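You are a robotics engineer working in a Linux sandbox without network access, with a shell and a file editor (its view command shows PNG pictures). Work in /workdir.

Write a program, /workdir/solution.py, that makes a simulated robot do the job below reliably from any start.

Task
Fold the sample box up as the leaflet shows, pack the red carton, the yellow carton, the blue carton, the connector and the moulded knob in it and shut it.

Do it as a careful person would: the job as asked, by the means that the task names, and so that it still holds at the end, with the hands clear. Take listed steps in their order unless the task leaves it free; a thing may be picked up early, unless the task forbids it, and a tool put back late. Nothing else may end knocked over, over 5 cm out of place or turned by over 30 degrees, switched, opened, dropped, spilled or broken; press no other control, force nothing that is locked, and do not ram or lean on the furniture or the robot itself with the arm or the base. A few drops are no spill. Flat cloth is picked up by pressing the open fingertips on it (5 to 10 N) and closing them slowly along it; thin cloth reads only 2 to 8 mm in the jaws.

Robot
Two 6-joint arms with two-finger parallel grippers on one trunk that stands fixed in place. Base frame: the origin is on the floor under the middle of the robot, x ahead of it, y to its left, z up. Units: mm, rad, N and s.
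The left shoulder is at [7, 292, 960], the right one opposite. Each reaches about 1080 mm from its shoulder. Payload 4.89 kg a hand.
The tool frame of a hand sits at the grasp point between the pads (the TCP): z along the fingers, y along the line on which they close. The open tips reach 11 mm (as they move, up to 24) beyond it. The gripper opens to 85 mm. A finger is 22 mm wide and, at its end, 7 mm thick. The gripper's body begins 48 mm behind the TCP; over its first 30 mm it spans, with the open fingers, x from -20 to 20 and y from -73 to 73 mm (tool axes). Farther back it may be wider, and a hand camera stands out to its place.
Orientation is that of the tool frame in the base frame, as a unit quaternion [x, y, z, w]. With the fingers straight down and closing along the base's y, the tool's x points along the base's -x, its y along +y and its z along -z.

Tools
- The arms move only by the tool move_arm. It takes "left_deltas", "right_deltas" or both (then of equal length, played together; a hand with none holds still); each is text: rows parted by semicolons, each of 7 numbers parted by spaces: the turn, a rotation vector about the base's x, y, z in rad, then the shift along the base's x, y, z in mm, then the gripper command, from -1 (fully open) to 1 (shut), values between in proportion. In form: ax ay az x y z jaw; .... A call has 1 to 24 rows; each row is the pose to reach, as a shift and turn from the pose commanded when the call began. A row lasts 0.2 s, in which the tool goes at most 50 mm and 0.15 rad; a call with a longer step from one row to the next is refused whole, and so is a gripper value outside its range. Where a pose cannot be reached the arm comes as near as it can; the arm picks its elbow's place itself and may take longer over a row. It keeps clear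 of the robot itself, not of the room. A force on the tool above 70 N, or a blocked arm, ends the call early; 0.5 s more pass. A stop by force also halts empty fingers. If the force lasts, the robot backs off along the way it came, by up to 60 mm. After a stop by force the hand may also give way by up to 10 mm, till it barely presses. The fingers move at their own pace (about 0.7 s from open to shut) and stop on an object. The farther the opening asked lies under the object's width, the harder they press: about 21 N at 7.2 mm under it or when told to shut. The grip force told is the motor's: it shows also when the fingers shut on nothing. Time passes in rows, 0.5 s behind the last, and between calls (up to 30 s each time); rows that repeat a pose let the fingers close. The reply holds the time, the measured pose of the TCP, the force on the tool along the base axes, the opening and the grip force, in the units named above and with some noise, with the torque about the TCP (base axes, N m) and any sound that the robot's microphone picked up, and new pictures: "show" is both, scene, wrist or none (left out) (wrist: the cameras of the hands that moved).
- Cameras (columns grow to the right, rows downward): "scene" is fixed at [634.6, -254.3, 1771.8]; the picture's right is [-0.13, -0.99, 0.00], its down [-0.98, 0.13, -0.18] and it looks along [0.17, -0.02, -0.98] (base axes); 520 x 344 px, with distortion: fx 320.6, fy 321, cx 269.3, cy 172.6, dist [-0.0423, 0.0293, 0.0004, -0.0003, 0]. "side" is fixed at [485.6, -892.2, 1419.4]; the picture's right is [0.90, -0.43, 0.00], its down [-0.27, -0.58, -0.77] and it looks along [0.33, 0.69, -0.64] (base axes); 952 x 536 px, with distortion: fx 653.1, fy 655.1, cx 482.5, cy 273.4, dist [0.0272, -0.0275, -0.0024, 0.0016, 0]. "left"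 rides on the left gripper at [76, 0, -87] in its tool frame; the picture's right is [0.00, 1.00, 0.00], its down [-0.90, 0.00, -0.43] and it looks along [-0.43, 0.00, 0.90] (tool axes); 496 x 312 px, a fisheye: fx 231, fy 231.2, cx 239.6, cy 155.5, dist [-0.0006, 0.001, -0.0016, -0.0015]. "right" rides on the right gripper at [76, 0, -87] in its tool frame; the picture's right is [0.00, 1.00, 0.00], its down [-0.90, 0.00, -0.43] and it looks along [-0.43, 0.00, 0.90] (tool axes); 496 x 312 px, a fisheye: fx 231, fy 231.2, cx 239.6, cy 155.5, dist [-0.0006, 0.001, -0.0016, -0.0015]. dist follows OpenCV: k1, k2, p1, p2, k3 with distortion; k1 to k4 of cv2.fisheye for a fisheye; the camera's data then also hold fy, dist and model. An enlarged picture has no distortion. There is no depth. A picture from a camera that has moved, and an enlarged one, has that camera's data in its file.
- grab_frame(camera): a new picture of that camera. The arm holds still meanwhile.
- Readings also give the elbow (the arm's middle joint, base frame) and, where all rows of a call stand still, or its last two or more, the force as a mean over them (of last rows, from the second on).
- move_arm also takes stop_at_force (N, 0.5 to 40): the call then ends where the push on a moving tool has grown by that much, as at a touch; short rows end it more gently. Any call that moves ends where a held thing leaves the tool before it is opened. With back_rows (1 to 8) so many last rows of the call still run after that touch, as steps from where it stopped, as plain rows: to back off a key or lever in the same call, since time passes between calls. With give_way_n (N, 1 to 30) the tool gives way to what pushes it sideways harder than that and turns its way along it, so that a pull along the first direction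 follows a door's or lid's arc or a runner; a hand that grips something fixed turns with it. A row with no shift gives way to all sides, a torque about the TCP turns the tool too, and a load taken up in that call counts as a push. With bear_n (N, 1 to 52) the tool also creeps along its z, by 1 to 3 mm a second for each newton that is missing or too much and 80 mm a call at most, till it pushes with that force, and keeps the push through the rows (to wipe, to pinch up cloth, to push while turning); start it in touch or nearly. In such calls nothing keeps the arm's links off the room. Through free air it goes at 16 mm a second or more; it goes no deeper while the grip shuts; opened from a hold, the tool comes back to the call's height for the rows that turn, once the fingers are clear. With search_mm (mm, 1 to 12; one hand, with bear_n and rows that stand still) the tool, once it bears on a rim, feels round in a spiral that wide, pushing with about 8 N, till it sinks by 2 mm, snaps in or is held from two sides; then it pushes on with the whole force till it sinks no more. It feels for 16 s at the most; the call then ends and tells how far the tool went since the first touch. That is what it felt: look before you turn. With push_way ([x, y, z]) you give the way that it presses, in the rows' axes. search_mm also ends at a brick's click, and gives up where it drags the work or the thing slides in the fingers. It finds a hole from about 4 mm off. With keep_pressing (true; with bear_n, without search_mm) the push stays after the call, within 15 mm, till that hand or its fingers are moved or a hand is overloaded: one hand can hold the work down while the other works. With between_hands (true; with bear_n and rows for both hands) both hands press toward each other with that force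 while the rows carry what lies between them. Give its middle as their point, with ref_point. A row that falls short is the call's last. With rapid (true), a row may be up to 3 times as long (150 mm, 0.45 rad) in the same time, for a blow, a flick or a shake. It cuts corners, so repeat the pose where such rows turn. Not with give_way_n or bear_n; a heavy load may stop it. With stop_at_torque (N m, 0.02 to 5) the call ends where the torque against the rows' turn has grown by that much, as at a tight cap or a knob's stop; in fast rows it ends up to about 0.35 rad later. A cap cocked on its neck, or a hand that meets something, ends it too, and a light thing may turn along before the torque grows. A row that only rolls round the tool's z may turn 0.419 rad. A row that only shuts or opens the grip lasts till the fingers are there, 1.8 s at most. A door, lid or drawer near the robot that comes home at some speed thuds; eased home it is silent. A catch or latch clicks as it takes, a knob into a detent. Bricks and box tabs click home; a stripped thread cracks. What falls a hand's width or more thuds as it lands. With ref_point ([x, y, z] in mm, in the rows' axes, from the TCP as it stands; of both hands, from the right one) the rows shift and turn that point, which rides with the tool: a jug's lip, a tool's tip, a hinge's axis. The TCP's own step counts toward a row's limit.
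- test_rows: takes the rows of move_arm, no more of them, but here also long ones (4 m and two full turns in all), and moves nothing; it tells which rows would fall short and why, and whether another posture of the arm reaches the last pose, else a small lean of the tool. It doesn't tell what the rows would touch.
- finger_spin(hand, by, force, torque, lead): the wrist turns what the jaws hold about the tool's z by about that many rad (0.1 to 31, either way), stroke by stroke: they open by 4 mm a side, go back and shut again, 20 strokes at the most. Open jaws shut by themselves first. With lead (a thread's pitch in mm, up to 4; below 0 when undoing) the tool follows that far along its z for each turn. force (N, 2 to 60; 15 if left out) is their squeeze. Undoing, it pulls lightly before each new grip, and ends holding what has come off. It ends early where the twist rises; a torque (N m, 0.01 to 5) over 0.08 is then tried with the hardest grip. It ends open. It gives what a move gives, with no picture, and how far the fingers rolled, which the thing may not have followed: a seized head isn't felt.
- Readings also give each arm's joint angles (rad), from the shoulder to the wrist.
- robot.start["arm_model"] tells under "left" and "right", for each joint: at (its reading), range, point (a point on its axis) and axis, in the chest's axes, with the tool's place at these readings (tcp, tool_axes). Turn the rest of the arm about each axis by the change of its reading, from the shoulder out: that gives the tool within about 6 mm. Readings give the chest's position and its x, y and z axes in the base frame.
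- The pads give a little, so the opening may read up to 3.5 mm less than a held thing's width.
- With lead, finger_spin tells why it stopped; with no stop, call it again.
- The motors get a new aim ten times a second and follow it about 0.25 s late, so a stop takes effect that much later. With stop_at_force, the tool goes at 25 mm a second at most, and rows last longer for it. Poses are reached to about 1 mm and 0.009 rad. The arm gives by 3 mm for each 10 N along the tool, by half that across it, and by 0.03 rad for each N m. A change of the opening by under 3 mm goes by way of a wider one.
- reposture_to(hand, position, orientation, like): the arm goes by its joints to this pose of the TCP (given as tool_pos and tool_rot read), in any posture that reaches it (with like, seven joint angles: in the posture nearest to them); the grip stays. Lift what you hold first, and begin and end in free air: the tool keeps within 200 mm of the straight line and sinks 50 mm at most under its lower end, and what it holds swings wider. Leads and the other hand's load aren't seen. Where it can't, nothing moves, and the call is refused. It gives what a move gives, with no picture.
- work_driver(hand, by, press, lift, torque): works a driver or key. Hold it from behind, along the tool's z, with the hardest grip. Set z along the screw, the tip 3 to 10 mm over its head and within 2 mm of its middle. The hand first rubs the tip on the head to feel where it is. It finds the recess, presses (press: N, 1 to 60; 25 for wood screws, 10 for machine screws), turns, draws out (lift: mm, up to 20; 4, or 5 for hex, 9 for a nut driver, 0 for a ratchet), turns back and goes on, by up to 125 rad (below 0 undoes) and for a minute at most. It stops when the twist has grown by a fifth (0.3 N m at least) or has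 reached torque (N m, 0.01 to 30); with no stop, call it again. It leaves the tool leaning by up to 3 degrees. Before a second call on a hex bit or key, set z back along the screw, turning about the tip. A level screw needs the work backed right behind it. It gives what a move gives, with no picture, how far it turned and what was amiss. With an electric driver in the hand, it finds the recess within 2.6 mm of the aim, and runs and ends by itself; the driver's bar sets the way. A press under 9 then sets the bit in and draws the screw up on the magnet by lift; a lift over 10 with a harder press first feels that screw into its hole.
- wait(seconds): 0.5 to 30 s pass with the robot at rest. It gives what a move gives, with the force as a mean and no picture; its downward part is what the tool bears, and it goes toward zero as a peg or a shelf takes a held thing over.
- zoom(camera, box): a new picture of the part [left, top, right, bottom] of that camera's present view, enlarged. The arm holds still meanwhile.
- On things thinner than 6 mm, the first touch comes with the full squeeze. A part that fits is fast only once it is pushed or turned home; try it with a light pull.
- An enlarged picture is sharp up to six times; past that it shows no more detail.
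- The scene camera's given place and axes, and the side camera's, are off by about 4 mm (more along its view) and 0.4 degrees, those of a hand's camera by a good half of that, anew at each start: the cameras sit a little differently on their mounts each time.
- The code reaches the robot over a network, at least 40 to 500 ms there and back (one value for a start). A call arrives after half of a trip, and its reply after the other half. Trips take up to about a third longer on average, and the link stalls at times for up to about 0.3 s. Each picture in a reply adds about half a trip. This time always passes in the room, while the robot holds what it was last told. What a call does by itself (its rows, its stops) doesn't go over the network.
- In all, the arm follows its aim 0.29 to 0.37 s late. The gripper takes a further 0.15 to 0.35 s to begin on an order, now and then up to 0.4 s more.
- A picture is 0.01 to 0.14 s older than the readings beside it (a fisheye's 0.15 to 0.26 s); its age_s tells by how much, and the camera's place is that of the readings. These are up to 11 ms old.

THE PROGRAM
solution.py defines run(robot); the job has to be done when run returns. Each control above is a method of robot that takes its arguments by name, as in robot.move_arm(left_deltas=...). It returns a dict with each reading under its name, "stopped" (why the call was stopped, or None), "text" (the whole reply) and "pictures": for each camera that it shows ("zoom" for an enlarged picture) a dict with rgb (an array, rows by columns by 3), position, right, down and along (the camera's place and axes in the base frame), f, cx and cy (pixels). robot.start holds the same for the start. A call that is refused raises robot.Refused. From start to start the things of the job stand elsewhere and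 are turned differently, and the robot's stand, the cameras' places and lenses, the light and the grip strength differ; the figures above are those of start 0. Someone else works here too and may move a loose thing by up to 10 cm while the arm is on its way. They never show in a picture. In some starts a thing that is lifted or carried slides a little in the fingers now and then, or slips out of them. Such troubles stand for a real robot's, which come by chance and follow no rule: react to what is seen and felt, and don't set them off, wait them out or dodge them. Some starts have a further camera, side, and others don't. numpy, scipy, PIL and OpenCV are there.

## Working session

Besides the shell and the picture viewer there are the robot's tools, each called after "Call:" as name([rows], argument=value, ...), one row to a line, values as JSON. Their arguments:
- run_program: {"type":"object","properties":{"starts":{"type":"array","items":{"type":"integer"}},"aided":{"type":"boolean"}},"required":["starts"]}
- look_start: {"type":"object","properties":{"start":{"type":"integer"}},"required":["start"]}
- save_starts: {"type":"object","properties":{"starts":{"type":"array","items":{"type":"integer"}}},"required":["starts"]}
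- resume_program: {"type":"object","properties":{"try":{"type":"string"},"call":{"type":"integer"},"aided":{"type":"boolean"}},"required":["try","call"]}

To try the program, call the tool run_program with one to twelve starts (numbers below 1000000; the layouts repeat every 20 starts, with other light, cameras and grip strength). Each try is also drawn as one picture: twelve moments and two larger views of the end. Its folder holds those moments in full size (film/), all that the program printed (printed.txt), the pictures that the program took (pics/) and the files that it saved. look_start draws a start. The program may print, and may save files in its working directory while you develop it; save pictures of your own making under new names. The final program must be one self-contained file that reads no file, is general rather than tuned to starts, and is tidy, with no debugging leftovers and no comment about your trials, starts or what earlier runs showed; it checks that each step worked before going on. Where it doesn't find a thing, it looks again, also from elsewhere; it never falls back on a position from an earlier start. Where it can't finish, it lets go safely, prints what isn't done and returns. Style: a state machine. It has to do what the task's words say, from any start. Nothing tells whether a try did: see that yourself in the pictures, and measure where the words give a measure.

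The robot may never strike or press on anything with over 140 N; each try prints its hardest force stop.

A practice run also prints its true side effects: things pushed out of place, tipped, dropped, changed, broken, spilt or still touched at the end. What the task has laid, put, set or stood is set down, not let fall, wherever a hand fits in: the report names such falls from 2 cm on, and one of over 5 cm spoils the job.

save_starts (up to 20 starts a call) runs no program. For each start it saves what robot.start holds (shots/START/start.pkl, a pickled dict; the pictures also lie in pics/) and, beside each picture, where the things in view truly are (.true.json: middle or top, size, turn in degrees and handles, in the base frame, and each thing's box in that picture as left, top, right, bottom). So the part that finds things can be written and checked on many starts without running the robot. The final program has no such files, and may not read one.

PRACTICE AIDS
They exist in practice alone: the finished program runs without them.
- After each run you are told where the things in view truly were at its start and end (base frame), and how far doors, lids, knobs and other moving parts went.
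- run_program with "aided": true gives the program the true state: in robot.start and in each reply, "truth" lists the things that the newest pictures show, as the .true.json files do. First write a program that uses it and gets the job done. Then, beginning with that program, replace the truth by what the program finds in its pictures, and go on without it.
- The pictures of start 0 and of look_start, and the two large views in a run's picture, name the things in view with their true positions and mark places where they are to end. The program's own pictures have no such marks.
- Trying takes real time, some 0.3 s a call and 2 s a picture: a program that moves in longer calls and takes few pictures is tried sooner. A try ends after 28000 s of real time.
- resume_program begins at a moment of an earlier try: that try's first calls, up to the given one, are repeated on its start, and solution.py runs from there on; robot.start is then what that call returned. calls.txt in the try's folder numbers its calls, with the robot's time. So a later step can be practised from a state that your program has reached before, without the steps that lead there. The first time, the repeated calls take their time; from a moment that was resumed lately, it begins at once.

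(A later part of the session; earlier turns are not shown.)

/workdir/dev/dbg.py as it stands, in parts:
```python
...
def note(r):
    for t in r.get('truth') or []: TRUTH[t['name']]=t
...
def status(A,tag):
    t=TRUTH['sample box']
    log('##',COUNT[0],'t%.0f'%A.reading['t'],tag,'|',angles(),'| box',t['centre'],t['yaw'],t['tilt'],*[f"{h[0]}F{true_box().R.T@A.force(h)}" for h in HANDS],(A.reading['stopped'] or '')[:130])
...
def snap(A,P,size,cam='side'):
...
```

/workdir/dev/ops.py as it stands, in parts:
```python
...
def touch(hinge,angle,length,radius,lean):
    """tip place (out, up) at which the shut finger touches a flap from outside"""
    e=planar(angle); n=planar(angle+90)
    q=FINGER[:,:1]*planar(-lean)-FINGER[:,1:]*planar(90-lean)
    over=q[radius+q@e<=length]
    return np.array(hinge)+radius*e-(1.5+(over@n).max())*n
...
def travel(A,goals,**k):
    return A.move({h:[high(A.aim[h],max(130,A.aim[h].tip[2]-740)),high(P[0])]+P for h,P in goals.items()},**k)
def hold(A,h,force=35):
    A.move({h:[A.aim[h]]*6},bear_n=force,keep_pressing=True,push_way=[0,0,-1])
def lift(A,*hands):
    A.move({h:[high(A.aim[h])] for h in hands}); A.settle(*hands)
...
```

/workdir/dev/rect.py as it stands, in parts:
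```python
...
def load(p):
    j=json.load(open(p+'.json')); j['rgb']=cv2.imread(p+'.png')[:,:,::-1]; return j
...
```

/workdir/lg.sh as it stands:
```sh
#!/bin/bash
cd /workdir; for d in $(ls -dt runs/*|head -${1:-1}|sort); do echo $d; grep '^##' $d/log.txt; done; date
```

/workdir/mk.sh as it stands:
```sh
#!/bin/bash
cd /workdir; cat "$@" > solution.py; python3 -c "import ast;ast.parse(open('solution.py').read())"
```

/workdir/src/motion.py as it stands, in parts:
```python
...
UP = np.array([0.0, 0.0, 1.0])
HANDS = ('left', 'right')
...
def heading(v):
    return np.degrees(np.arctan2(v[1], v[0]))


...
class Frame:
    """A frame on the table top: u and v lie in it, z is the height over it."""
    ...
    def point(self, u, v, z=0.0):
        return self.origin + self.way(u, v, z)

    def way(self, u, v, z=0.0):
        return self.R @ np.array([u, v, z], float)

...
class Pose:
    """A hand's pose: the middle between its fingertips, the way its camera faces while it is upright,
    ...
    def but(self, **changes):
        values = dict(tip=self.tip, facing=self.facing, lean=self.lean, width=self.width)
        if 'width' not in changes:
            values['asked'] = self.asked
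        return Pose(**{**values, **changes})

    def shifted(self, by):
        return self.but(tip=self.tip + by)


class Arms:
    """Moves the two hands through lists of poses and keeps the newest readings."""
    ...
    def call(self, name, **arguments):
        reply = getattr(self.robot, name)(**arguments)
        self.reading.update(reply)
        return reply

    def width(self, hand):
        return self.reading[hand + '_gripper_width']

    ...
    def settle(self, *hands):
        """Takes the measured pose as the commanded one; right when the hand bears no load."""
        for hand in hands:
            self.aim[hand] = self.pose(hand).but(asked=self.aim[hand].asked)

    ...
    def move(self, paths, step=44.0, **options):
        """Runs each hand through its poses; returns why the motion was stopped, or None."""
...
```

```bash
cd /workdir && cat dev/dbg.py dev/ops.py dev/e11.py dev/e12.py dev/e13.py
```

```text
# ---- development only
np.set_printoptions(precision=1,suppress=True,linewidth=200)
LOG=open('log.txt','w')
def log(*a):
    print(*a,file=LOG); LOG.flush()
TRUTH={}; COUNT=[0]
def note(r):
    for t in r.get('truth') or []: TRUTH[t['name']]=t
_call=Arms.call
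def _logged(s,name,**k):
    r=_call(s,name,**k); COUNT[0]+=1; note(r)
    if 't' in r:
        hs=[h for h in HANDS if h+'_deltas' in k] or HANDS
        extra=[l for l in r['text'].split('\n') if not l.startswith(('t:','left_','right_','chest','left joints','right joints','stopped in'))]
        log(COUNT[0],name[:4],'t',r['t'],*[f"{h[0]} p{s.pose(h).tip} F{s.force(h)} w{s.width(h)} q6 {np.degrees(r[h+'_joint angles'][6]):.0f}" for h in hs],(r['stopped'] or '')[:150],*extra)
    return r
Arms.call=_logged
def true_box():
    t=TRUTH['sample box']; return Frame([*t['centre'][:2],740],t['yaw'])
SHORT={'left side':'Ls','right side':'Rs','left front ear':'LF','right front ear':'RF','left back ear':'LB','right back ear':'RB','front wall':'fw','wall top':'wt','inner wall':'iw','back wall':'bw','lid':'lid','lid flap':'tk','left lid wing':'Lw','right lid wing':'Rw'}
def angles():
    return ' '.join('%s%.0f'%(v,TRUTH['sample box '+k]['now']) for k,v in SHORT.items() if abs(TRUTH.get('sample box '+k,{}).get('now',0))>2)
def status(A,tag):
    t=TRUTH['sample box']
    log('##',COUNT[0],'t%.0f'%A.reading['t'],tag,'|',angles(),'| box',t['centre'],t['yaw'],t['tilt'],*[f"{h[0]}F{true_box().R.T@A.force(h)}" for h in HANDS],(A.reading['stopped'] or '')[:130])
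def dproject(cam,P):
    d=np.asarray(P,float)-np.array(cam['position'])
    return np.array([cam['f']*(d@cam['right'])/(d@cam['along'])+cam['cx'],cam['f']*(d@cam['down'])/(d@cam['along'])+cam['cy']])
CAMS={}
def snap(A,P,size,cam='side'):
    if not CAMS: CAMS.update(A.robot.start['pictures'])
    if cam not in CAMS:
        try: CAMS[cam]=A.call('grab_frame',camera=cam)['pictures'][cam]
        except Exception: return
    c=CAMS[cam]; q=dproject(c,P); d=np.linalg.norm(np.array(c['position'])-P); hh=size/d*c['f']/2
    H,W=c['rgb'].shape[:2]; ww=hh*W/H
    A.call('zoom',camera=cam,box=[int(max(0,q[0]-ww)),int(max(0,q[1]-hh)),int(min(W,q[0]+ww)),int(min(H,q[1]+hh))])

FINGER=np.array([(y*s,-z) for z in np.arange(0,60,1.0) for s in (1,-1) for y in [np.interp(z,[0,6.9,7,30,52,60],[7,7,13,15,33,39])]])
def touch(hinge,angle,length,radius,lean):
    """tip place (out, up) at which the shut finger touches a flap from outside"""
    e=planar(angle); n=planar(angle+90)
    q=FINGER[:,:1]*planar(-lean)-FINGER[:,1:]*planar(90-lean)
    over=q[radius+q@e<=length]
    return np.array(hinge)+radius*e-(1.5+(over@n).max())*n
def high(p,z=130): return p.but(tip=[*p.tip[:2],740+z])
def travel(A,goals,**k):
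    return A.move({h:[high(A.aim[h],max(130,A.aim[h].tip[2]-740)),high(P[0])]+P for h,P in goals.items()},**k)
def hold(A,h,force=35):
    A.move({h:[A.aim[h]]*6},bear_n=force,keep_pressing=True,push_way=[0,0,-1])
def lift(A,*hands):
    A.move({h:[high(A.aim[h])] for h in hands}); A.settle(*hands)
def sweep_path(H,out,L,top,facing,lean=45):
    P=lambda q:Pose(H+out*q[0]+UP*q[1],facing,out*lean)
    arc=[touch((0,1.5),a,L,L-np.interp(a,[0,45,130],[8,11,12]),lean) for a in np.linspace(0,top,int(top/10)+1)]
    low=arc[0][1]-4
    return [P((L+20,40)),P((L+20,low))],[P((arc[0][0],low))]+[P(q) for q in arc],[P(arc[-1]+planar(top-90)*20+[0,5]),P((arc[-1][0]+30,70))]
def run(robot):
    A=Arms(robot); note(robot.start); XF=591
    k={296:0,344:1,399:2}[int(robot.start['pictures']['scene']['f'])]
    STOP,ETOP=[(147,155),(154,160),(160,165)][k]
    B=true_box(); goal=Frame([XF+12,-170,740],-90)
    for k in range(3):
        B=true_box()
        if np.linalg.norm(B.origin-goal.origin)<13 and abs(B.yaw-goal.yaw)<2: break
        P=lambda F:Pose(F.point(0,60,4),F.yaw-90,width=50)
        travel(A,{'right':[P(B).shifted(UP*5)]}); A.settle('right')
        A.move({'right':[P(B)]*3+[P(goal).shifted(0.04*(goal.origin-B.origin))]*2},step=15,bear_n=12,push_way=[0,0,-1])
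        A.move({'right':[A.aim['right'].shifted(UP*30)]}); A.settle('right'); status(A,'drag')
    B=true_box(); back=B.yaw-90
    def holder(s,v=32): return Pose(B.point(-25*s,v,9),back,B.way(-25*s,0))
    def ears(h,s):
        for e in (-1,1):
            B=true_box()
            H=B.point(s*88,e*60.7,0); a,b=B.way(0,e),B.way(-s,0)
            def P(ang,gap=0):
                c,sn=planar(ang); sup=13*abs(c)+12*abs(sn)+1.5+gap
                return Pose(H+(a*c+b*sn)*30-(b*c-a*sn)*sup+UP*18,heading(B.way(s,0)))
            A.move({h:[high(A.aim[h],70),high(P(0,14),70),P(0,14)]+[P(x) for x in np.linspace(0,ETOP,11)]})
            A.call('wait',seconds=2); status(A,'ear held')
            A.move({h:[P(125),P(100),P(75),high(P(75),70)]})
        status(A,'ears free')
    for h,s in (('right',1),('left',-1)):
        B=true_box()
        pre,arc,post=sweep_path(B.point(86.5*s,-47),B.way(s,0),41.5,STOP,back)
        travel(A,{OTHER[h]:[holder(s)],h:pre[:1]}); hold(A,OTHER[h]); A.settle(h)
        A.move({h:pre[1:]+arc})
        A.call('wait',seconds=5); status(A,'side held')
        A.move({h:arc[::-3][1:4]+[high(arc[::-3][3],70)]}); status(A,'side free')
        if s==-1: ears(h,s)
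        lift(A,*HANDS)
    B=true_box()
    travel(A,{'left':[holder(1,20)],'right':[Pose(B.point(120,-90,70),B.yaw)]}); hold(A,'left'); A.settle('right')
    ears('right',1); h='right'
    travel(A,{h:[Pose(B.point(60,-60,130),B.yaw)]})
    A.move({'left':[A.aim['left'].shifted(B.way(0,80))]},step=15,bear_n=20,push_way=[0,0,-1]); status(A,'shifted')
    A.move({'left':[A.aim['left'].shifted(UP*25)]}); A.settle('left'); B=true_box()
    A.move({'left':[holder(1)]}); hold(A,'left'); status(A,'holding')
    front(A)
def front(A):
    B=true_box(); h='right'
    out=B.way(0,-1); H=B.point(35,-64); facing=heading(B.way(1,0))
    P=lambda q,lean=0,w=0,asked=None:Pose(H+out*q[0]+UP*q[1],facing,out*lean,w,asked)
    up=[(touch((0,1.5),a,86,np.interp(a,[0,45],[78,76]),l),l) for a,l in zip(np.linspace(0,90,11),np.linspace(45,30,11))]
    low=up[0][0][1]-4
    travel(A,{h:[P((110,40),45)]}); A.settle(h)
    A.move({h:[P((110,low),45),P((up[0][0][0],low),45)]+[P(*x) for x in up]}); status(A,'up90')
    if TRUTH['sample box front wall']['now']<60: return
    for rng in ((10,20,30,40),(50,60,70,80,90)):
        A.move({h:[P(touch((0,42.5),90+a,45,35,l),l) for a in rng for l in [np.interp(a,[0,70],[30,0])]]},step=8); status(A,'roll %d'%rng[-1])
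    def pinch(a,margin,under=0):
        c=np.array([-6.7,42.5])+28*planar(90+a)-1.5*planar(180+a); w=1.5+margin-c[0]
        return P((c[0]+w/2,c[1]),0,w,w-under)
    A.move({h:[pinch(90,8)]*3}); status(A,'open')
    for rng in (((100,6),(112,3),(125,1)),((135,0),(145,0),(155,0)),((165,0),(180,0))):
        A.move({h:[pinch(*x) for x in rng]},step=4); status(A,'pinch %d w%.1f g%.0f'%(rng[-1][0],A.width(h),A.reading[h+'_grip_force']))
    A.move({h:[pinch(180,0,9)]*4}); status(A,'shut w%.1f'%A.width(h))
    A.move({h:[pinch(180,0).but(width=30)]*3}); status(A,'opened w%.1f'%A.width(h))
    lift(A,h); status(A,'lifted')
    snap(A,B.point(0,-40,30),260)
    A.call('grab_frame',camera='right')
def run(robot):
    A=Arms(robot); note(robot.start); B=true_box(); back=B.yaw-90
    G=lambda u,z,w,asked=None:Pose(B.point(u,12,z),back,B.way(-2.5,0),width=w,asked=asked)
    travel(A,{'left':[G(-92,60,32)],'right':[Pose(B.point(60,-150,130),B.yaw)]}); A.settle('left')
    A.move({'left':[G(-92,7,32),G(-86.5,6,3,0),G(-86.5,6,3,0),G(-86.5,6,3,0)]}); status(A,'pinched w%.1f'%A.width('left'))
    hold(A,'left',30); status(A,'holding')
    front(A)
def front(A):
    B=true_box(); h='right'
    out=B.way(0,-1); H=B.point(30,-64); facing=heading(B.way(1,0))
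    P=lambda q,lean=0,w=0,asked=None:Pose(H+out*q[0]+UP*q[1],facing,out*lean,w,asked)
    up=[(touch((0,1.5),a,86,np.interp(a,[0,45],[78,76]),l),l) for a,l in zip(np.linspace(0,90,11),np.linspace(45,30,11))]
    low=up[0][0][1]-4
    travel(A,{h:[P((110,40),45)]}); A.settle(h)
    A.move({h:[P((110,low),45),P((up[0][0][0],low),45)]+[P(*x) for x in up]}); status(A,'up90')
    if TRUTH['sample box front wall']['now']<60: return
    for rng in ((10,20,30,40),(50,60,70,80,90)):
        A.move({h:[P(touch((0,42.5),90+a,45,35,l),l) for a in rng for l in [np.interp(a,[0,70],[30,0])]]},step=8); status(A,'roll %d'%rng[-1])
    def pinch(a,margin,under=0):
        c=np.array([-6.7,42.5])+28*planar(90+a)-1.5*planar(180+a); w=1.5+margin-c[0]
        return P((c[0]+w/2,c[1]),0,w,w-under)
    A.move({h:[pinch(90,8)]*3}); status(A,'open')
    for rng in (((100,6),(112,3),(125,1)),((135,0),(145,0),(155,0)),((165,0),(180,0))):
        A.move({h:[pinch(*x) for x in rng]},step=4,stop_at_force=25); status(A,'pinch %d w%.1f g%.0f'%(rng[-1][0],A.width(h),A.reading[h+'_grip_force']))
    A.move({h:[pinch(180,0,9)]*4}); status(A,'shut w%.1f'%A.width(h))
    g=pinch(180,0,9)
    A.move({h:[g.shifted(-UP*10)]},step=3,stop_at_force=30); status(A,'down')
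    if TRUTH['sample box wall top']['now']<85:
        A.move({'left':[A.aim['left'].but(width=25)]*3}); lift(A,'left'); status(A,'left off')
        T=lambda z:Pose(B.point(-50,-60,z),B.yaw-90,B.way(-30,0))
        travel(A,{'left':[T(60)]}); A.settle('left')
        A.move({'left':[T(30)]},stop_at_force=30); status(A,'top pressed')
        lift(A,'left'); status(A,'left off')
    A.move({h:[A.aim[h].but(width=30)]*3}); status(A,'opened w%.1f'%A.width(h))
    lift(A,h); status(A,'lifted')
    snap(A,B.point(0,-40,30),260)
def run(robot):
    A=Arms(robot); note(robot.start); XF=591; B=true_box(); h='right'
    goal=Frame([XF+165,-170,740],90)
    G=lambda F,z,w,asked=None,tilt=0:Pose(F.point(0,-60.7,z),F.yaw,F.way(0,-tilt),w,asked)
    A.move({'left':[Pose([560,230,960],180)]})
    travel(A,{h:[G(B,60,30)]}); A.settle(h)
    A.move({h:[G(B,12,30)]+[G(B,12,9,0)]*3}); status(A,'pinched w%.1f'%A.width(h))
    pivot=B.point(0,37); end=goal.point(0,37); path=[G(B,40,9,0,4)]
    for k in np.linspace(0,1,9)[1:]:
        yaw=B.yaw+(wrap(goal.yaw-B.yaw+180)-180)*k; F=Frame(pivot+(end-pivot)*k,yaw); F=Frame(F.point(0,-37),yaw)
        path.append(G(F,40,9,0,4))
    A.move({h:path}); status(A,'turned')
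    A.move({h:[G(goal,16,9,0),G(goal,11.5,9,0)]+[G(goal,11.5,30)]*2},step=10); lift(A,h); status(A,'down')
    def holder(B,s): return Pose(B.point(25*s,146,9),B.yaw+90,B.way(25*s,0))
    for h,s in (('left',1),('right',-1)):
        B=true_box()
        pre,arc,post=sweep_path(B.point(81.8*s,193),B.way(s,0),33,160,B.yaw+90)
        travel(A,{OTHER[h]:[holder(B,-s)],h:pre[:1]}); hold(A,OTHER[h],40); A.settle(h)
        A.move({h:pre[1:]+arc})
        A.call('wait',seconds=3); status(A,'wing held')
        A.move({h:arc[::-3][1:4]+[high(arc[::-3][3],70)]}); status(A,'wing free')
        if s==1: lift(A,*HANDS)
    B=true_box()
    pre,arc,post=sweep_path(B.point(-25,225),B.way(0,1),33,172,B.yaw+180,40)
    travel(A,{h:pre[:1]}); A.settle(h)
    A.move({h:pre[1:]+arc})
    A.call('wait',seconds=4); status(A,'tuck held')
    A.move({h:arc[::-3][1:4]+[high(arc[::-3][3],70)]}); status(A,'tuck free')
    lift(A,*HANDS); status(A,'done')
    snap(A,B.point(0,100,30),360)
```

Call:
resume_program(try="022_start8", call=53, aided=true)

```text
start 8: the program ran to its end; ended at 217 s after 25 calls; force stops 0; side effects: none; picture: runs/023_start8/film.png
truly, at the start (base frame, mm): sample box middle [744.0, -184.0, 741.0], turned -94.0 degrees; red carton middle [942.0, -517.0, 748.0], turned -93.0 degrees; sample box inside top [745.0, -184.0, 743.0], turned -94.0 degrees; yellow carton middle [650.0, -349.0, 748.0], turned -66.0 degrees; blue carton middle [853.0, -366.0, 748.0], turned -17.0 degrees; connector middle [943.0, -33.0, 748.0], turned 4.0 degrees; moulded knob middle [761.0, 34.0, 748.0], turned 83.0 degrees; sample box left front ear middle [665.0, -71.0, 741.0], turned to -0.0 degrees (shut 90.0, open 0.0); sample box right front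 ear middle [650.0, -285.0, 741.0], turned to -0.0 degrees (shut 90.0, open 0.0); sample box left side middle [752.0, -77.0, 741.0], turned to 0.0 degrees (shut 90.0, open 0.0); sample box inner wall middle [612.0, -175.0, 741.0], turned to 0.0 degrees (shut 90.0, open 0.0); sample box wall top middle [635.0, -176.0, 741.0], turned to -0.0 degrees (shut 90.0, open 0.0); sample box right side middle [736.0, -291.0, 741.0], turned to 0.0 degrees (shut 90.0, open 0.0); sample box front wall middle [659.0, -178.0, 741.0], turned to -0.0 degrees (shut 90.0, open 0.0); sample box right back ear middle [820.0, -297.0, 741.0], turned to 0.0 degrees (shut 90.0, open 0.0); sample box left back ear middle [835.0, -84.0, 741.0], turned to 0.0 degrees (shut 90.0, open 0.0)
truly, at the end (base frame, mm): sample box middle [757.0, -172.0, 742.0], turned 90.0 degrees; red carton middle [942.0, -517.0, 748.0], turned -93.0 degrees; sample box inside top [755.0, -172.0, 743.0], turned 90.0 degrees; yellow carton middle [650.0, -349.0, 748.0], turned -66.0 degrees; blue carton middle [853.0, -366.0, 748.0], turned -17.0 degrees; connector middle [943.0, -33.0, 748.0], turned 4.0 degrees; moulded knob middle [761.0, 34.0, 748.0], turned 83.0 degrees; sample box right lid wing middle [589.0, -89.0, 756.0], turned to 81.6 degrees (shut 90.0, open 0.0); sample box lid middle [592.0, -173.0, 741.0], turned to 0.0 degrees (shut 90.0, open 0.0); sample box right back ear middle [691.0, -109.0, 762.0], turned to 80.5 degrees (shut 90.0, open 0.0); sample box lid flap middle [533.0, -174.0, 758.0], turned to 88.3 degrees (shut 90.0, open 0.0); sample box back wall middle [672.0, -173.0, 742.0], turned to -0.1 degrees (shut 90.0, open 0.0); sample box left lid wing middle [590.0, -257.0, 757.0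], turned to 84.7 degrees (shut 90.0, open 0.0); sample box left back ear middle [692.0, -237.0, 762.0], turned to 79.7 degrees (shut 90.0, open 0.0); sample box right side middle [756.0, -85.0, 762.0], turned to 88.6 degrees (shut 90.0, open 0.0); sample box left side middle [757.0, -259.0, 762.0], turned to 88.6 degrees (shut 90.0, open 0.0)
truly, parts that move: sample box left front ear turns from 90 (shut) to 0 (open) degrees: -0 at the start, -0 to 113 on the way, 89.5 at the end; sample box right front ear turns from 90 (shut) to 0 (open) degrees: -0 at the start, -0 to 95.3 on the way, 89.5 at the end; sample box left side turns from 90 (shut) to 0 (open) degrees: 0 at the start, 0 to 90 on the way, 88.6 at the end; sample box inner wall turns from 90 (shut) to 0 (open) degrees: 0 at the start, 0 to 122.1 on the way, 100.5 at the end; sample box wall top turns from 90 (shut) to 0 (open) degrees: -0 at the start, -0.1 to 82.7 on the way, 78.3 at the end; sample box right side turns from 90 (shut) to 0 (open) degrees: 0 at the start, 0 to 88.7 on the way, 88.6 at the end; sample box front wall turns from 90 (shut) to 0 (open) degrees: -0 at the start, -0 to 91.7 on the way, 89.4 at the end; sample box right back ear turns from 90 (shut) to 0 (open) degrees: 0 at the start, 0 to 80.6 on the way, 80.5 at the end
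```

```bash
cd /workdir && ./lg.sh
```

```text
runs/023_start8
## 3 t150 pinched w9.8 | Ls89 Rs89 LF90 RF90 LB80 RB80 fw90 wt80 iw100 | box [686.0, -179.0, 742.0] -93.0 0 lF[-0.4  0.1 -0.2] rF[ 0.5 -0.3  0.4] 
## 5 t157 turned | Ls89 Rs89 LF90 RF90 LB80 RB80 fw90 wt80 iw100 | box [755.0, -172.0, 774.0] 90.0 4 lF[ 0.9 -0.2 -0.3] rF[ 0.1 -0.5 -0.6] 
## 7 t161 down | Ls89 Rs89 LF90 RF90 LB80 RB80 fw89 wt78 iw100 | box [755.0, -172.0, 742.0] 90.0 0 lF[-0.6  0.3 -0.5] rF[-0.2 -0.7  0. ] 
## 11 t177 wing held | Ls89 Rs89 LF90 RF90 LB80 RB80 fw89 wt78 iw100 Rw143 | box [756.0, -172.0, 742.0] 90.0 0 lF[ 2.8 -1.   4.8] rF[-2.7  9.5 39.7] 
## 12 t180 wing free | Ls89 Rs89 LF90 RF90 LB80 RB80 fw89 wt78 iw100 Rw82 | box [756.0, -172.0, 742.0] 90.0 0 lF[ 0.  -0.5 -0.4] rF[-2.3 10.3 40.5] 
## 17 t195 wing held | Ls89 Rs89 LF90 RF90 LB80 RB80 fw89 wt78 iw100 Lw148 Rw82 | box [756.0, -173.0, 742.0] 90.0 0 lF[ 4.6  9.3 39.5] rF[-2.8 -1.2  1.5] 
## 18 t198 wing free | Ls89 Rs89 LF90 RF90 LB80 RB80 fw89 wt78 iw100 Lw85 Rw82 | box [756.0, -173.0, 742.0] 90.0 0 lF[ 4.2  9.2 39.7] rF[-0.4 -0.8 -0.2] 
## 21 t212 tuck held | Ls89 Rs89 LF90 RF90 LB80 RB80 fw89 wt78 iw100 tk152 Lw85 Rw82 | box [757.0, -173.0, 742.0] 90.0 0 lF[ 3.2  7.6 37.1] rF[-1.   2.8  3.6] 
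## 22 t214 tuck free | Ls89 Rs89 LF90 RF90 LB80 RB80 fw89 wt78 iw100 tk88 Lw85 Rw82 | box [757.0, -173.0, 742.0] 90.0 0 lF[ 3.4  7.1 38.9] rF[-0.2 -0.3 -0.5] 
## 23 t217 done | Ls89 Rs89 LF90 RF90 LB80 RB80 fw89 wt78 iw100 tk88 Lw85 Rw82 | box [757.0, -172.0, 742.0] 90.0 0 lF[ 0.4  0.1 -0.2] rF[-0.1  0.1 -0.5] 
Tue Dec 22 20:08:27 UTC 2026
```

View /workdir/runs/023_start8/film.png

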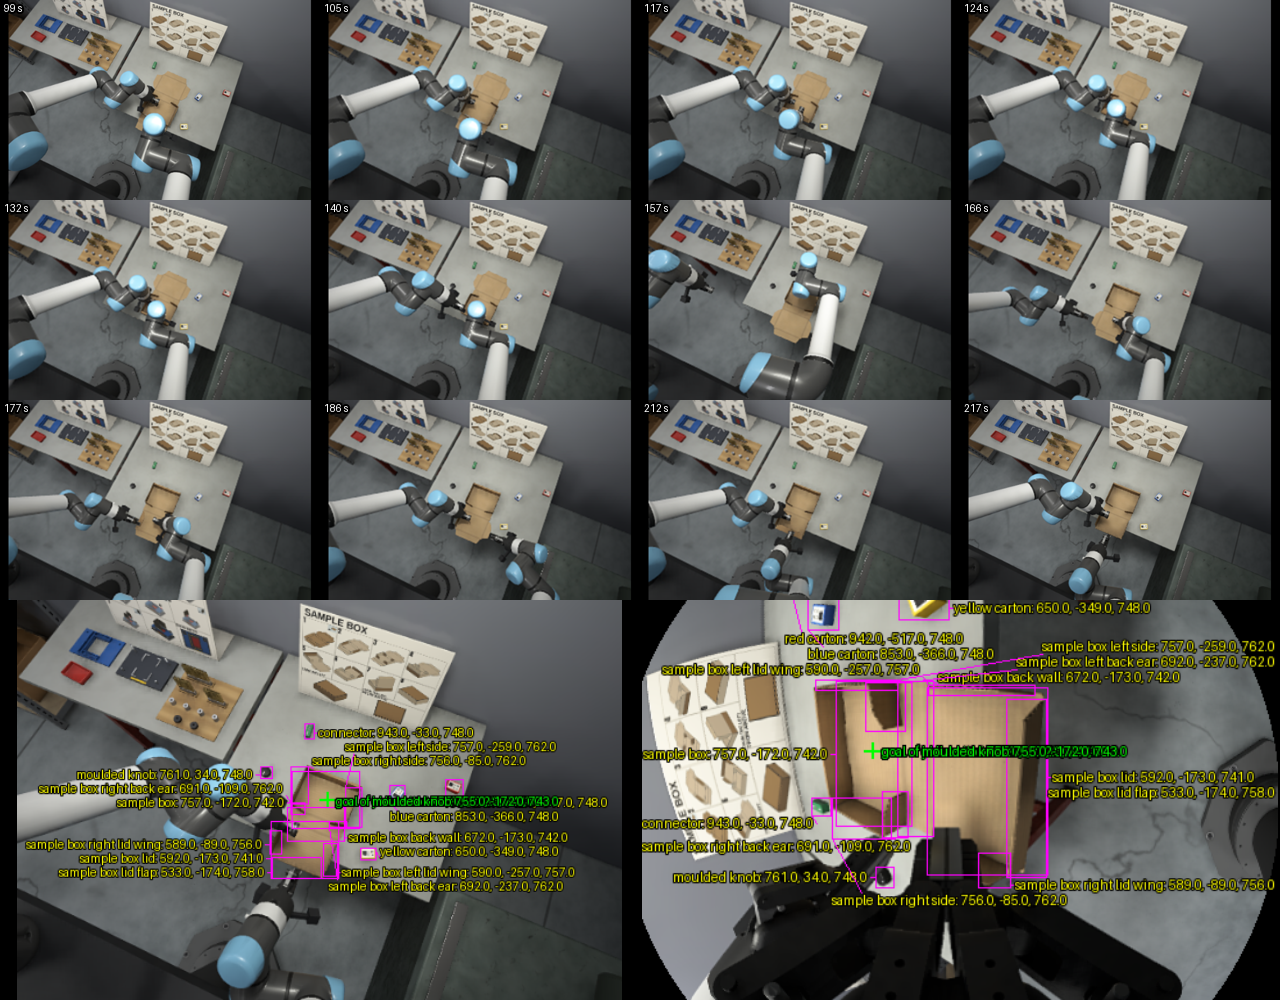

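```bash
cd /workdir && ls runs/023_start8 runs/023_start8/pics runs/023_start8/film; tail -30 runs/023_start8/calls.txt | cut -c1-150
```

```text
runs/023_start8:
calls.txt
film
film.png
log.txt
pics
printed.txt
solution.py

runs/023_start8/film:
00_99s.png
01_105s.png
02_117s.png
03_124s.png
04_132s.png
05_140s.png
06_157s.png
07_166s.png
08_177s.png
09_186s.png
10_212s.png
11_217s.png

runs/023_start8/pics:
106_side.json
106_side.png
107_zoom.json
107_zoom.png
49 136.7 s move_arm
50 138.8 s move_arm
51 140.2 s move_arm
52 142.6 s move_arm
53 144.0 s move_arm
54 146.7 s move_arm
55 148.3 s move_arm
56 150.2 s move_arm
57 155.9 s move_arm
58 156.9 s move_arm
59 159.7 s move_arm
60 161.1 s move_arm
61 166.3 s move_arm
62 168.4 s move_arm
63 173.2 s move_arm
64 176.9 s wait
65 179.7 s move_arm
66 181.1 s move_arm
67 184.3 s move_arm
68 186.3 s move_arm
69 191.2 s move_arm
70 194.9 s wait
71 197.7 s move_arm
72 202.5 s move_arm
73 207.8 s move_arm
74 212.4 s wait
75 214.3 s move_arm
76 216.6 s move_arm
77 216.8 s grab_frame
78 217.0 s zoom
```

View /workdir/runs/023_start8/pics/107_zoom.png

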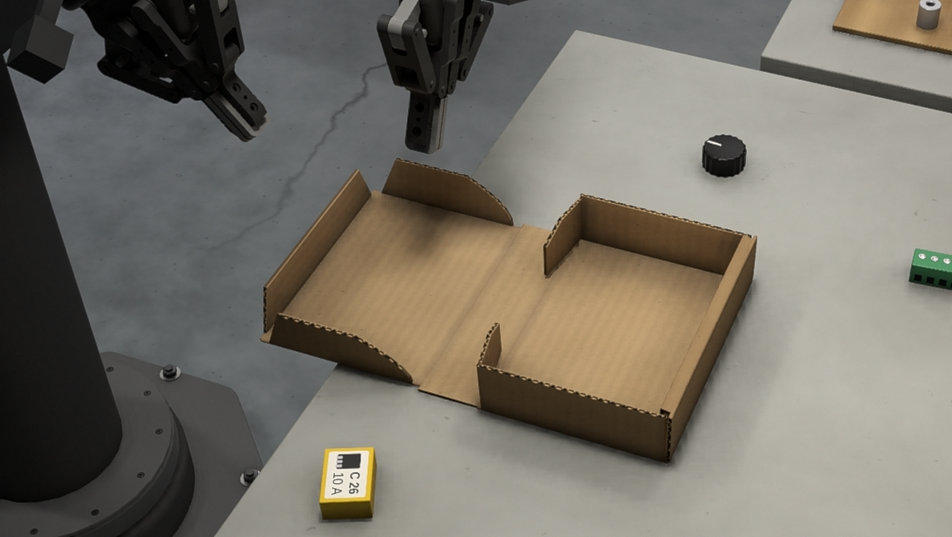

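```bash
cd /workdir && ls pics
python3 -c "
import json
t=json.load(open('shots/8/pics/000_scene.true.json')) if __import__('os').path.exists('shots/8/pics/000_scene.true.json') else None
print(__import__('os').listdir('shots/8'), __import__('os').listdir('shots/8/pics'))
print(json.dumps(t)[:5000])"
```

```text
grip.png
rect0.png
scenes0.png
scenes1.png
tables.png
['start.pkl', 'pics'] ['000_scene.png', '000_left.json', '000_left.png', '000_side.true.json', '000_scene.json', '000_scene.true.json', '000_right.true.json', '000_right.png', '000_left.true.json', '000_side.json', '000_right.json', '000_side.png']
{"time_s": 0.0, "things": [{"name": "sample box", "centre": [744.0, -184.0, 741.0], "size": [173.0, 128.0, 3.0], "yaw": -94.0, "tilt": 0, "foot_top_z": [740.0, 743.0], "box": [237, 150, 297, 202]}, {"name": "red carton", "centre": [942.0, -517.0, 748.0], "size": [42.0, 30.0, 17.0], "yaw": -93.0, "tilt": 0, "foot_top_z": [740.0, 757.0], "box": [368, 154, 383, 168]}, {"name": "sample box inside", "top": [745.0, -184.0, 743.0], "size": [146.0, 91.0], "yaw": -94.0}, {"name": "yellow carton", "centre": [650.0, -349.0, 748.0], "size": [42.0, 30.0, 17.0], "yaw": -66.0, "tilt": 0, "foot_top_z": [740.0, 757.0], "box": [295, 213, 308, 223]}, {"name": "blue carton", "centre": [853.0, -366.0, 748.0], "size": [42.0, 30.0, 17.0], "yaw": -17.0, "tilt": 0, "foot_top_z": [740.0, 757.0], "box": [320, 159, 333, 174]}, {"name": "connector", "centre": [943.0, -33.0, 748.0], "size": [46.0, 18.0, 17.0], "yaw": 4.0, "tilt": 0, "foot_top_z": [740.0, 757.0], "box": [247, 106, 255, 119]}, {"name": "moulded knob", "centre": [761.0, 34.0, 748.0], "size": [32.0, 32.0, 16.0], "yaw": 83.0, "tilt": 0, "foot_top_z": [740.0, 756.0], "box": [209, 143, 219, 153]}, {"name": "sample box left front ear",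 "centre": [665.0, -71.0, 741.0], "handles": [[645.0, -78.0, 741.0]], "moves": "turns", "axis": [0.07, 1.0, 0.0], "pivot": [691.0, -72.0, 741.0], "now": -0.0, "shut_open": [90.0, 0.0], "box": [223, 175, 236, 192]}, {"name": "sample box right front ear", "centre": [650.0, -285.0, 741.0], "handles": [[630.0, -279.0, 741.0]], "moves": "turns", "axis": [0.07, 1.0, 0.0], "pivot": [675.0, -287.0, 741.0], "now": -0.0, "shut_open": [90.0, 0.0], "box": [276, 202, 292, 219]}, {"name": "sample box left side", "centre": [752.0, -77.0, 741.0], "moves": "turns", "axis": [1.0, -0.07, 0.0], "pivot": [750.0, -98.0, 741.0], "now": 0.0, "shut_open": [90.0, 0.0], "box": [227, 146, 253, 179]}, {"name": "sample box inner wall", "centre": [612.0, -175.0, 741.0], "handles": [[600.0, -174.0, 741.0]], "moves": "turns", "axis": [0.07, 1.0, 0.0], "pivot": [632.0, -176.0, 741.0], "now": 0.0, "shut_open": [90.0, 0.0], "box": [226, 193, 274, 224]}, {"name": "sample box wall top", "centre": [635.0, -176.0, 741.0], "moves": "turns", "axis": [0.07, 1.0, 0.0], "pivot": [639.0, -177.0, 741.0], "now": -0.0, "shut_open": [90.0, 0.0], "box": [231, 191, 275, 214]}, {"name": "sample box right side", "centre": [736.0, -291.0, 741.0], "moves": "turns", "axis": [-1.0, 0.07, 0.0], "pivot": [737.0, -271.0, 741.0], "now": 0.0, "shut_open": [90.0, 0.0], "box": [282, 172, 307, 206]}, {"name": "sample box front wall", "centre": [659.0, -178.0, 741.0], "moves": "turns", "axis": [0.07, 1.0, 0.0], "pivot": [680.0, -180.0, 741.0], "now": -0.0, "shut_open": [90.0, 0.0], "box": [231, 180, 281, 213]}, {"name": "sample box right back ear", "centre": [820.0, -297.0, 741.0], "handles": [[837.0, -294.0, 741.0]], "moves": "turns", "axis": [-0.07, -1.0, 0.0], "pivot": [796.0, -296.0, 741.0], "now": 0.0, "shut_open": [90.0, 0.0], "box":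 [298, 161, 311, 176]}, {"name": "sample box left back ear", "centre": [835.0, -84.0, 741.0], "handles": [[852.0, -93.0, 741.0]], "moves": "turns", "axis": [-0.07, -1.0, 0.0], "pivot": [812.0, -81.0, 741.0], "now": 0.0, "shut_open": [90.0, 0.0], "box": [245, 136, 259, 150]}]}
```

```bash
cd /workdir && cat > dev/e14.py <<'E'
def run(robot):
    A=Arms(robot); note(robot.start); B=Frame([757,-172,740],90); h='right'
    G=lambda u,z,w,asked=None:Pose(B.point(u,-30,z),B.yaw-90,B.way(1,0),width=w,asked=asked)
    out=B.way(0,1); H=B.point(-20,64); facing=heading(B.way(-1,0))
    P=lambda q,lean=0,w=0,asked=None:Pose(H+out*q[0]+UP*q[1],facing,out*lean,w,asked)
    travel(A,{'left':[G(88,60,20)],h:[P((190,40),40)]}); A.settle(*HANDS)
    A.move({'left':[G(88,7,20),G(86.5,6,3,0),G(86.5,6,3,0),G(86.5,6,3,0)]}); status(A,'pinched w%.1f'%A.width('left'))
    hold(A,'left',30); status(A,'holding')
    up=[(touch((0,1.5),a,162,np.interp(a,[0,45],[153,145]),l),l) for a,l in zip(np.linspace(0,90,11),np.linspace(40,40,11))]
    low=up[0][0][1]-4
    A.move({h:[P((190,low),40),P((up[0][0][0],low),40)]+[P(*x) for x in up]}); status(A,'up90')
    for rng in ((10,20),(30,40),):
        A.move({h:[P(touch((0,44),90+a,118,95,l),l) for a in rng for l in [np.interp(a,[0,70],[40,20])]]},step=12); status(A,'lid %d'%rng[-1])
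    snap(A,B.point(0,0,50),300)
    A.move({'left':[A.aim['left'].but(width=20)]*3}); A.move({'left':[A.aim['left'].shifted(UP*45),A.aim['left'].shifted(UP*45+B.way(100,-60))]}); status(A,'holder off')
    for rng in ((50,),(60,),(68,),(74,),(80,)):
        A.move({h:[P(touch((0,44),90+a,118,95,l),l) for a in rng for l in [np.interp(a,[0,70],[40,20])]]},step=12,stop_at_force=12); status(A,'lid %d'%rng[-1])
    snap(A,B.point(0,0,50),300)
    for k in range(3):
        A.move({h:[A.aim[h].shifted(out*4)]},step=4); status(A,'back')
    A.move({h:[P(touch((0,44),180,118,90,20),20).shifted(-UP*5)]},step=5,stop_at_force=25); status(A,'down')
    A.call('wait',seconds=3); status(A,'held')
    snap(A,B.point(0,0,50),300)
    lift(A,h); status(A,'lifted')
    A.call('wait',seconds=3); status(A,'free')
    snap(A,B.point(0,0,50),300)
E
./mk.sh src/motion.py dev/dbg.py dev/ops.py dev/e14.py
```

```text
(no output)
```

Call:
resume_program(try="023_start8", call=76, aided=true)

```text
start 8: the program ran to its end; ended at 263 s after 26 calls; force stops 0; side effects: none; picture: runs/024_start8/film.png
truly, at the start (base frame, mm): sample box middle [744.0, -184.0, 741.0], turned -94.0 degrees; red carton middle [942.0, -517.0, 748.0], turned -93.0 degrees; sample box inside top [745.0, -184.0, 743.0], turned -94.0 degrees; yellow carton middle [650.0, -349.0, 748.0], turned -66.0 degrees; blue carton middle [853.0, -366.0, 748.0], turned -17.0 degrees; connector middle [943.0, -33.0, 748.0], turned 4.0 degrees; moulded knob middle [761.0, 34.0, 748.0], turned 83.0 degrees; sample box left front ear middle [665.0, -71.0, 741.0], turned to -0.0 degrees (shut 90.0, open 0.0); sample box right front ear middle [650.0, -285.0, 741.0], turned to -0.0 degrees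 (shut 90.0, open 0.0); sample box left side middle [752.0, -77.0, 741.0], turned to 0.0 degrees (shut 90.0, open 0.0); sample box inner wall middle [612.0, -175.0, 741.0], turned to 0.0 degrees (shut 90.0, open 0.0); sample box wall top middle [635.0, -176.0, 741.0], turned to -0.0 degrees (shut 90.0, open 0.0); sample box right side middle [736.0, -291.0, 741.0], turned to 0.0 degrees (shut 90.0, open 0.0); sample box front wall middle [659.0, -178.0, 741.0], turned to -0.0 degrees (shut 90.0, open 0.0); sample box right back ear middle [820.0, -297.0, 741.0], turned to 0.0 degrees (shut 90.0, open 0.0); sample box left back ear middle [835.0, -84.0, 741.0], turned to 0.0 degrees (shut 90.0, open 0.0)
truly, at the end (base frame, mm): sample box middle [919.0, -42.0, 741.0], turned 120.0 degrees; red carton middle [942.0, -517.0, 748.0], turned -93.0 degrees; sample box inside top [918.0, -43.0, 743.0], turned 120.0 degrees; yellow carton middle [650.0, -349.0, 748.0], turned -66.0 degrees; blue carton middle [853.0, -366.0, 748.0], turned -17.0 degrees; connector middle [987.0, -3.0, 748.0], turned -52.0 degrees; moulded knob middle [761.0, 34.0, 748.0], turned 83.0 degrees; sample box right side middle [875.0, 33.0, 762.0], turned to 89.4 degrees (shut 90.0, open 0.0); sample box right back ear middle [832.0, -19.0, 762.0], turned to 81.2 degrees (shut 90.0, open 0.0); sample box lid flap middle [783.0, -122.0, 863.0], turned to 88.6 degrees (shut 90.0, open 0.0); sample box right lid wing middle [761.0, -27.0, 814.0], turned to 43.5 degrees (shut 90.0, open 0.0); sample box left lid wing middle [853.0, -177.0, 817.0], turned to 84.2 degrees (shut 90.0, open 0.0); sample box back wall middle [848.0, -84.0, 750.0], turned to 23.6 degrees (shut 90.0, open 0.0); sample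 box lid middle [802.0, -111.0, 806.0], turned to 30.6 degrees (shut 90.0, open 0.0); sample box wall top middle [972.0, -11.0, 783.0], turned to 78.2 degrees (shut 90.0, open 0.0); sample box inner wall middle [969.0, -13.0, 764.0], turned to 100.6 degrees (shut 90.0, open 0.0)
truly, parts that move: sample box left front ear turns from 90 (shut) to 0 (open) degrees: -0 at the start, -0 to -0 on the way, -0 at the end; sample box right front ear turns from 90 (shut) to 0 (open) degrees: -0 at the start, -0 to 89.8 on the way, 89.5 at the end; sample box left side turns from 90 (shut) to 0 (open) degrees: 0 at the start, 0 to 88.7 on the way, 88.6 at the end; sample box inner wall turns from 90 (shut) to 0 (open) degrees: 0 at the start, 0 to 100.6 on the way, 100.6 at the end; sample box wall top turns from 90 (shut) to 0 (open) degrees: -0 at the start, -0 to 80.6 on the way, 78.2 at the end; sample box right side turns from 90 (shut) to 0 (open) degrees: 0 at the start, 0 to 89.5 on the way, 89.4 at the end; sample box front wall turns from 90 (shut) to 0 (open) degrees: -0 at the start, -0 to 89.7 on the way, 89.4 at the end; sample box right back ear turns from 90 (shut) to 0 (open) degrees: 0 at the start, 0 to 87.3 on the way, 81.2 at the end
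```

```bash
cd /workdir && ./lg.sh; grep -i -E "heard|click" $(ls -dt runs/*|head -1)/log.txt; ls $(ls -dt runs/*|head -1)/pics
```

```text
runs/024_start8
## 3 t226 pinched w2.8 | Ls89 Rs89 RF90 LB80 RB80 fw89 wt78 iw101 tk88 Lw85 Rw82 | box [756.0, -172.0, 742.0] 90.0 0 lF[ 0.4 -0.1  0.9] rF[ 0.  -0.2 -0.1] 
## 4 t228 holding | Ls89 Rs89 RF90 LB80 RB80 fw89 wt78 iw101 tk88 Lw85 Rw82 | box [756.0, -172.0, 742.0] 90.0 0 lF[ 5.   7.2 29. ] rF[-0.6 -0.2 -0.5] 
## 5 t233 up90 | Ls89 Rs89 RF90 LB80 RB87 fw89 wt78 iw101 lid40 tk88 Lw85 Rw82 | box [758.0, -172.0, 742.0] 90.0 0 lF[ 2.3  4.4 29.8] rF[-0.5  0.1 -0.4] 
## 6 t235 lid 20 | Ls89 Rs88 RF90 LB80 RB87 fw89 wt78 iw101 lid40 tk88 Lw85 Rw82 | box [764.0, -174.0, 741.0] 93.0 0 lF[-1.3 -8.2 27.3] rF[-4.4 13.9  6.8] 
## 7 t236 lid 40 | Ls89 Rs88 RF90 LB80 RB87 fw89 wt78 iw101 lid53 tk88 Lw85 Rw17 | box [769.0, -173.0, 741.0] 96.0 0 lF[ -4.6 -16.   26.5] rF[-4.4 23.2 17.3] 
## 11 t240 holder off | Ls89 Rs90 RF90 LB80 RB84 fw89 wt78 iw101 lid32 tk88 Lw84 Rw43 | box [882.0, -69.0, 742.0] 107.0 0 lF[-0.1 -0.7 -0.2] rF[-0.2 -0.8  0.3] 
## 12 t243 lid 50 | Ls89 Rs90 RF90 LB80 RB84 fw89 wt78 iw101 lid33 tk88 Lw84 Rw44 | box [885.0, -68.0, 741.0] 109.0 0 lF[ 0.3 -0.2 -0.3] rF[ 0.4 -0.4 -0.1] 
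## 13 t244 lid 60 | Ls89 Rs90 RF90 LB80 RB84 fw89 wt78 iw101 lid33 tk88 Lw84 Rw44 | box [888.0, -65.0, 741.0] 111.0 0 lF[ 0.4 -0.1  0.1] rF[ 0.6  0.2 -0.3] 
## 14 t246 lid 68 | Ls89 Rs90 RF90 LB80 RB83 fw89 wt78 iw101 lid32 tk88 Lw84 Rw44 | box [895.0, -55.0, 742.0] 115.0 0 lF[ 1.2  0.3 -0.1] rF[-0.1 -0.5  0.6] 
## 15 t247 lid 74 | Ls89 Rs90 RF90 LB80 RB82 fw89 wt78 iw101 bw24 lid35 tk88 Lw84 Rw44 | box [906.0, -50.0, 743.0] 117.0 2 lF[0.2 0.4 0.7] rF[-1.1  1.   1.4] 
## 16 t248 lid 80 | Ls89 Rs90 RF90 LB80 RB81 fw89 wt78 iw101 bw23 lid35 tk92 Lw84 Rw44 | box [914.0, -45.0, 747.0] 118.0 5 lF[ 1.  -0.2  0.6] rF[-0.6  1.8  1.1] 
## 18 t250 back | Ls89 Rs90 RF90 LB80 RB81 fw89 wt78 iw101 bw23 lid30 tk90 Lw84 Rw44 | box [914.0, -45.0, 743.0] 118.0 2 lF[0.7 0.1 0.1] rF[ 0.3 -0.1 -0.5] 
## 19 t251 back | Ls89 Rs90 RF90 LB80 RB81 fw89 wt78 iw101 bw23 lid30 tk89 Lw84 Rw44 | box [914.0, -45.0, 741.0] 118.0 0 lF[ 0.   0.  -0.5] rF[-0.6  0.2  0.1] 
## 20 t252 back | Ls89 Rs90 RF90 LB80 RB81 fw89 wt78 iw101 bw23 lid30 tk89 Lw84 Rw44 | box [914.0, -45.0, 741.0] 118.0 0 lF[ 0.3  0.3 -0.3] rF[-0.6 -0.9  0.2] 
## 21 t254 down | Ls89 Rs89 RF90 LB80 RB81 fw89 wt78 iw101 bw23 lid31 tk89 Lw84 Rw44 | box [919.0, -42.0, 741.0] 120.0 0 lF[ 0.   0.2 -0.7] rF[0.4 0.1 1.3] 
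## 22 t257 held | Ls89 Rs89 RF90 LB80 RB81 fw89 wt78 iw101 bw24 lid31 tk89 Lw84 Rw44 | box [919.0, -42.0, 741.0] 120.0 0 lF[ 0.3 -0.1  0.1] rF[0.4 0.3 0.3] 
## 24 t259 lifted | Ls89 Rs89 RF90 LB80 RB81 fw89 wt78 iw101 bw24 lid31 tk89 Lw84 Rw44 | box [919.0, -42.0, 741.0] 120.0 0 lF[-0.7 -0.6  0.4] rF[-0.6  0.8  0.5] 
## 25 t262 free | Ls89 Rs89 RF90 LB80 RB81 fw89 wt78 iw101 bw24 lid31 tk89 Lw84 Rw44 | box [919.0, -42.0, 741.0] 120.0 0 lF[-0.2  0.5 -0.7] rF[ 0.2 -0.3  0.4] 
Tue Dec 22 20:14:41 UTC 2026
116_side.json
116_side.png
117_zoom.json
117_zoom.png
126_zoom.json
126_zoom.png
133_zoom.json
133_zoom.png
136_zoom.json
136_zoom.png
```

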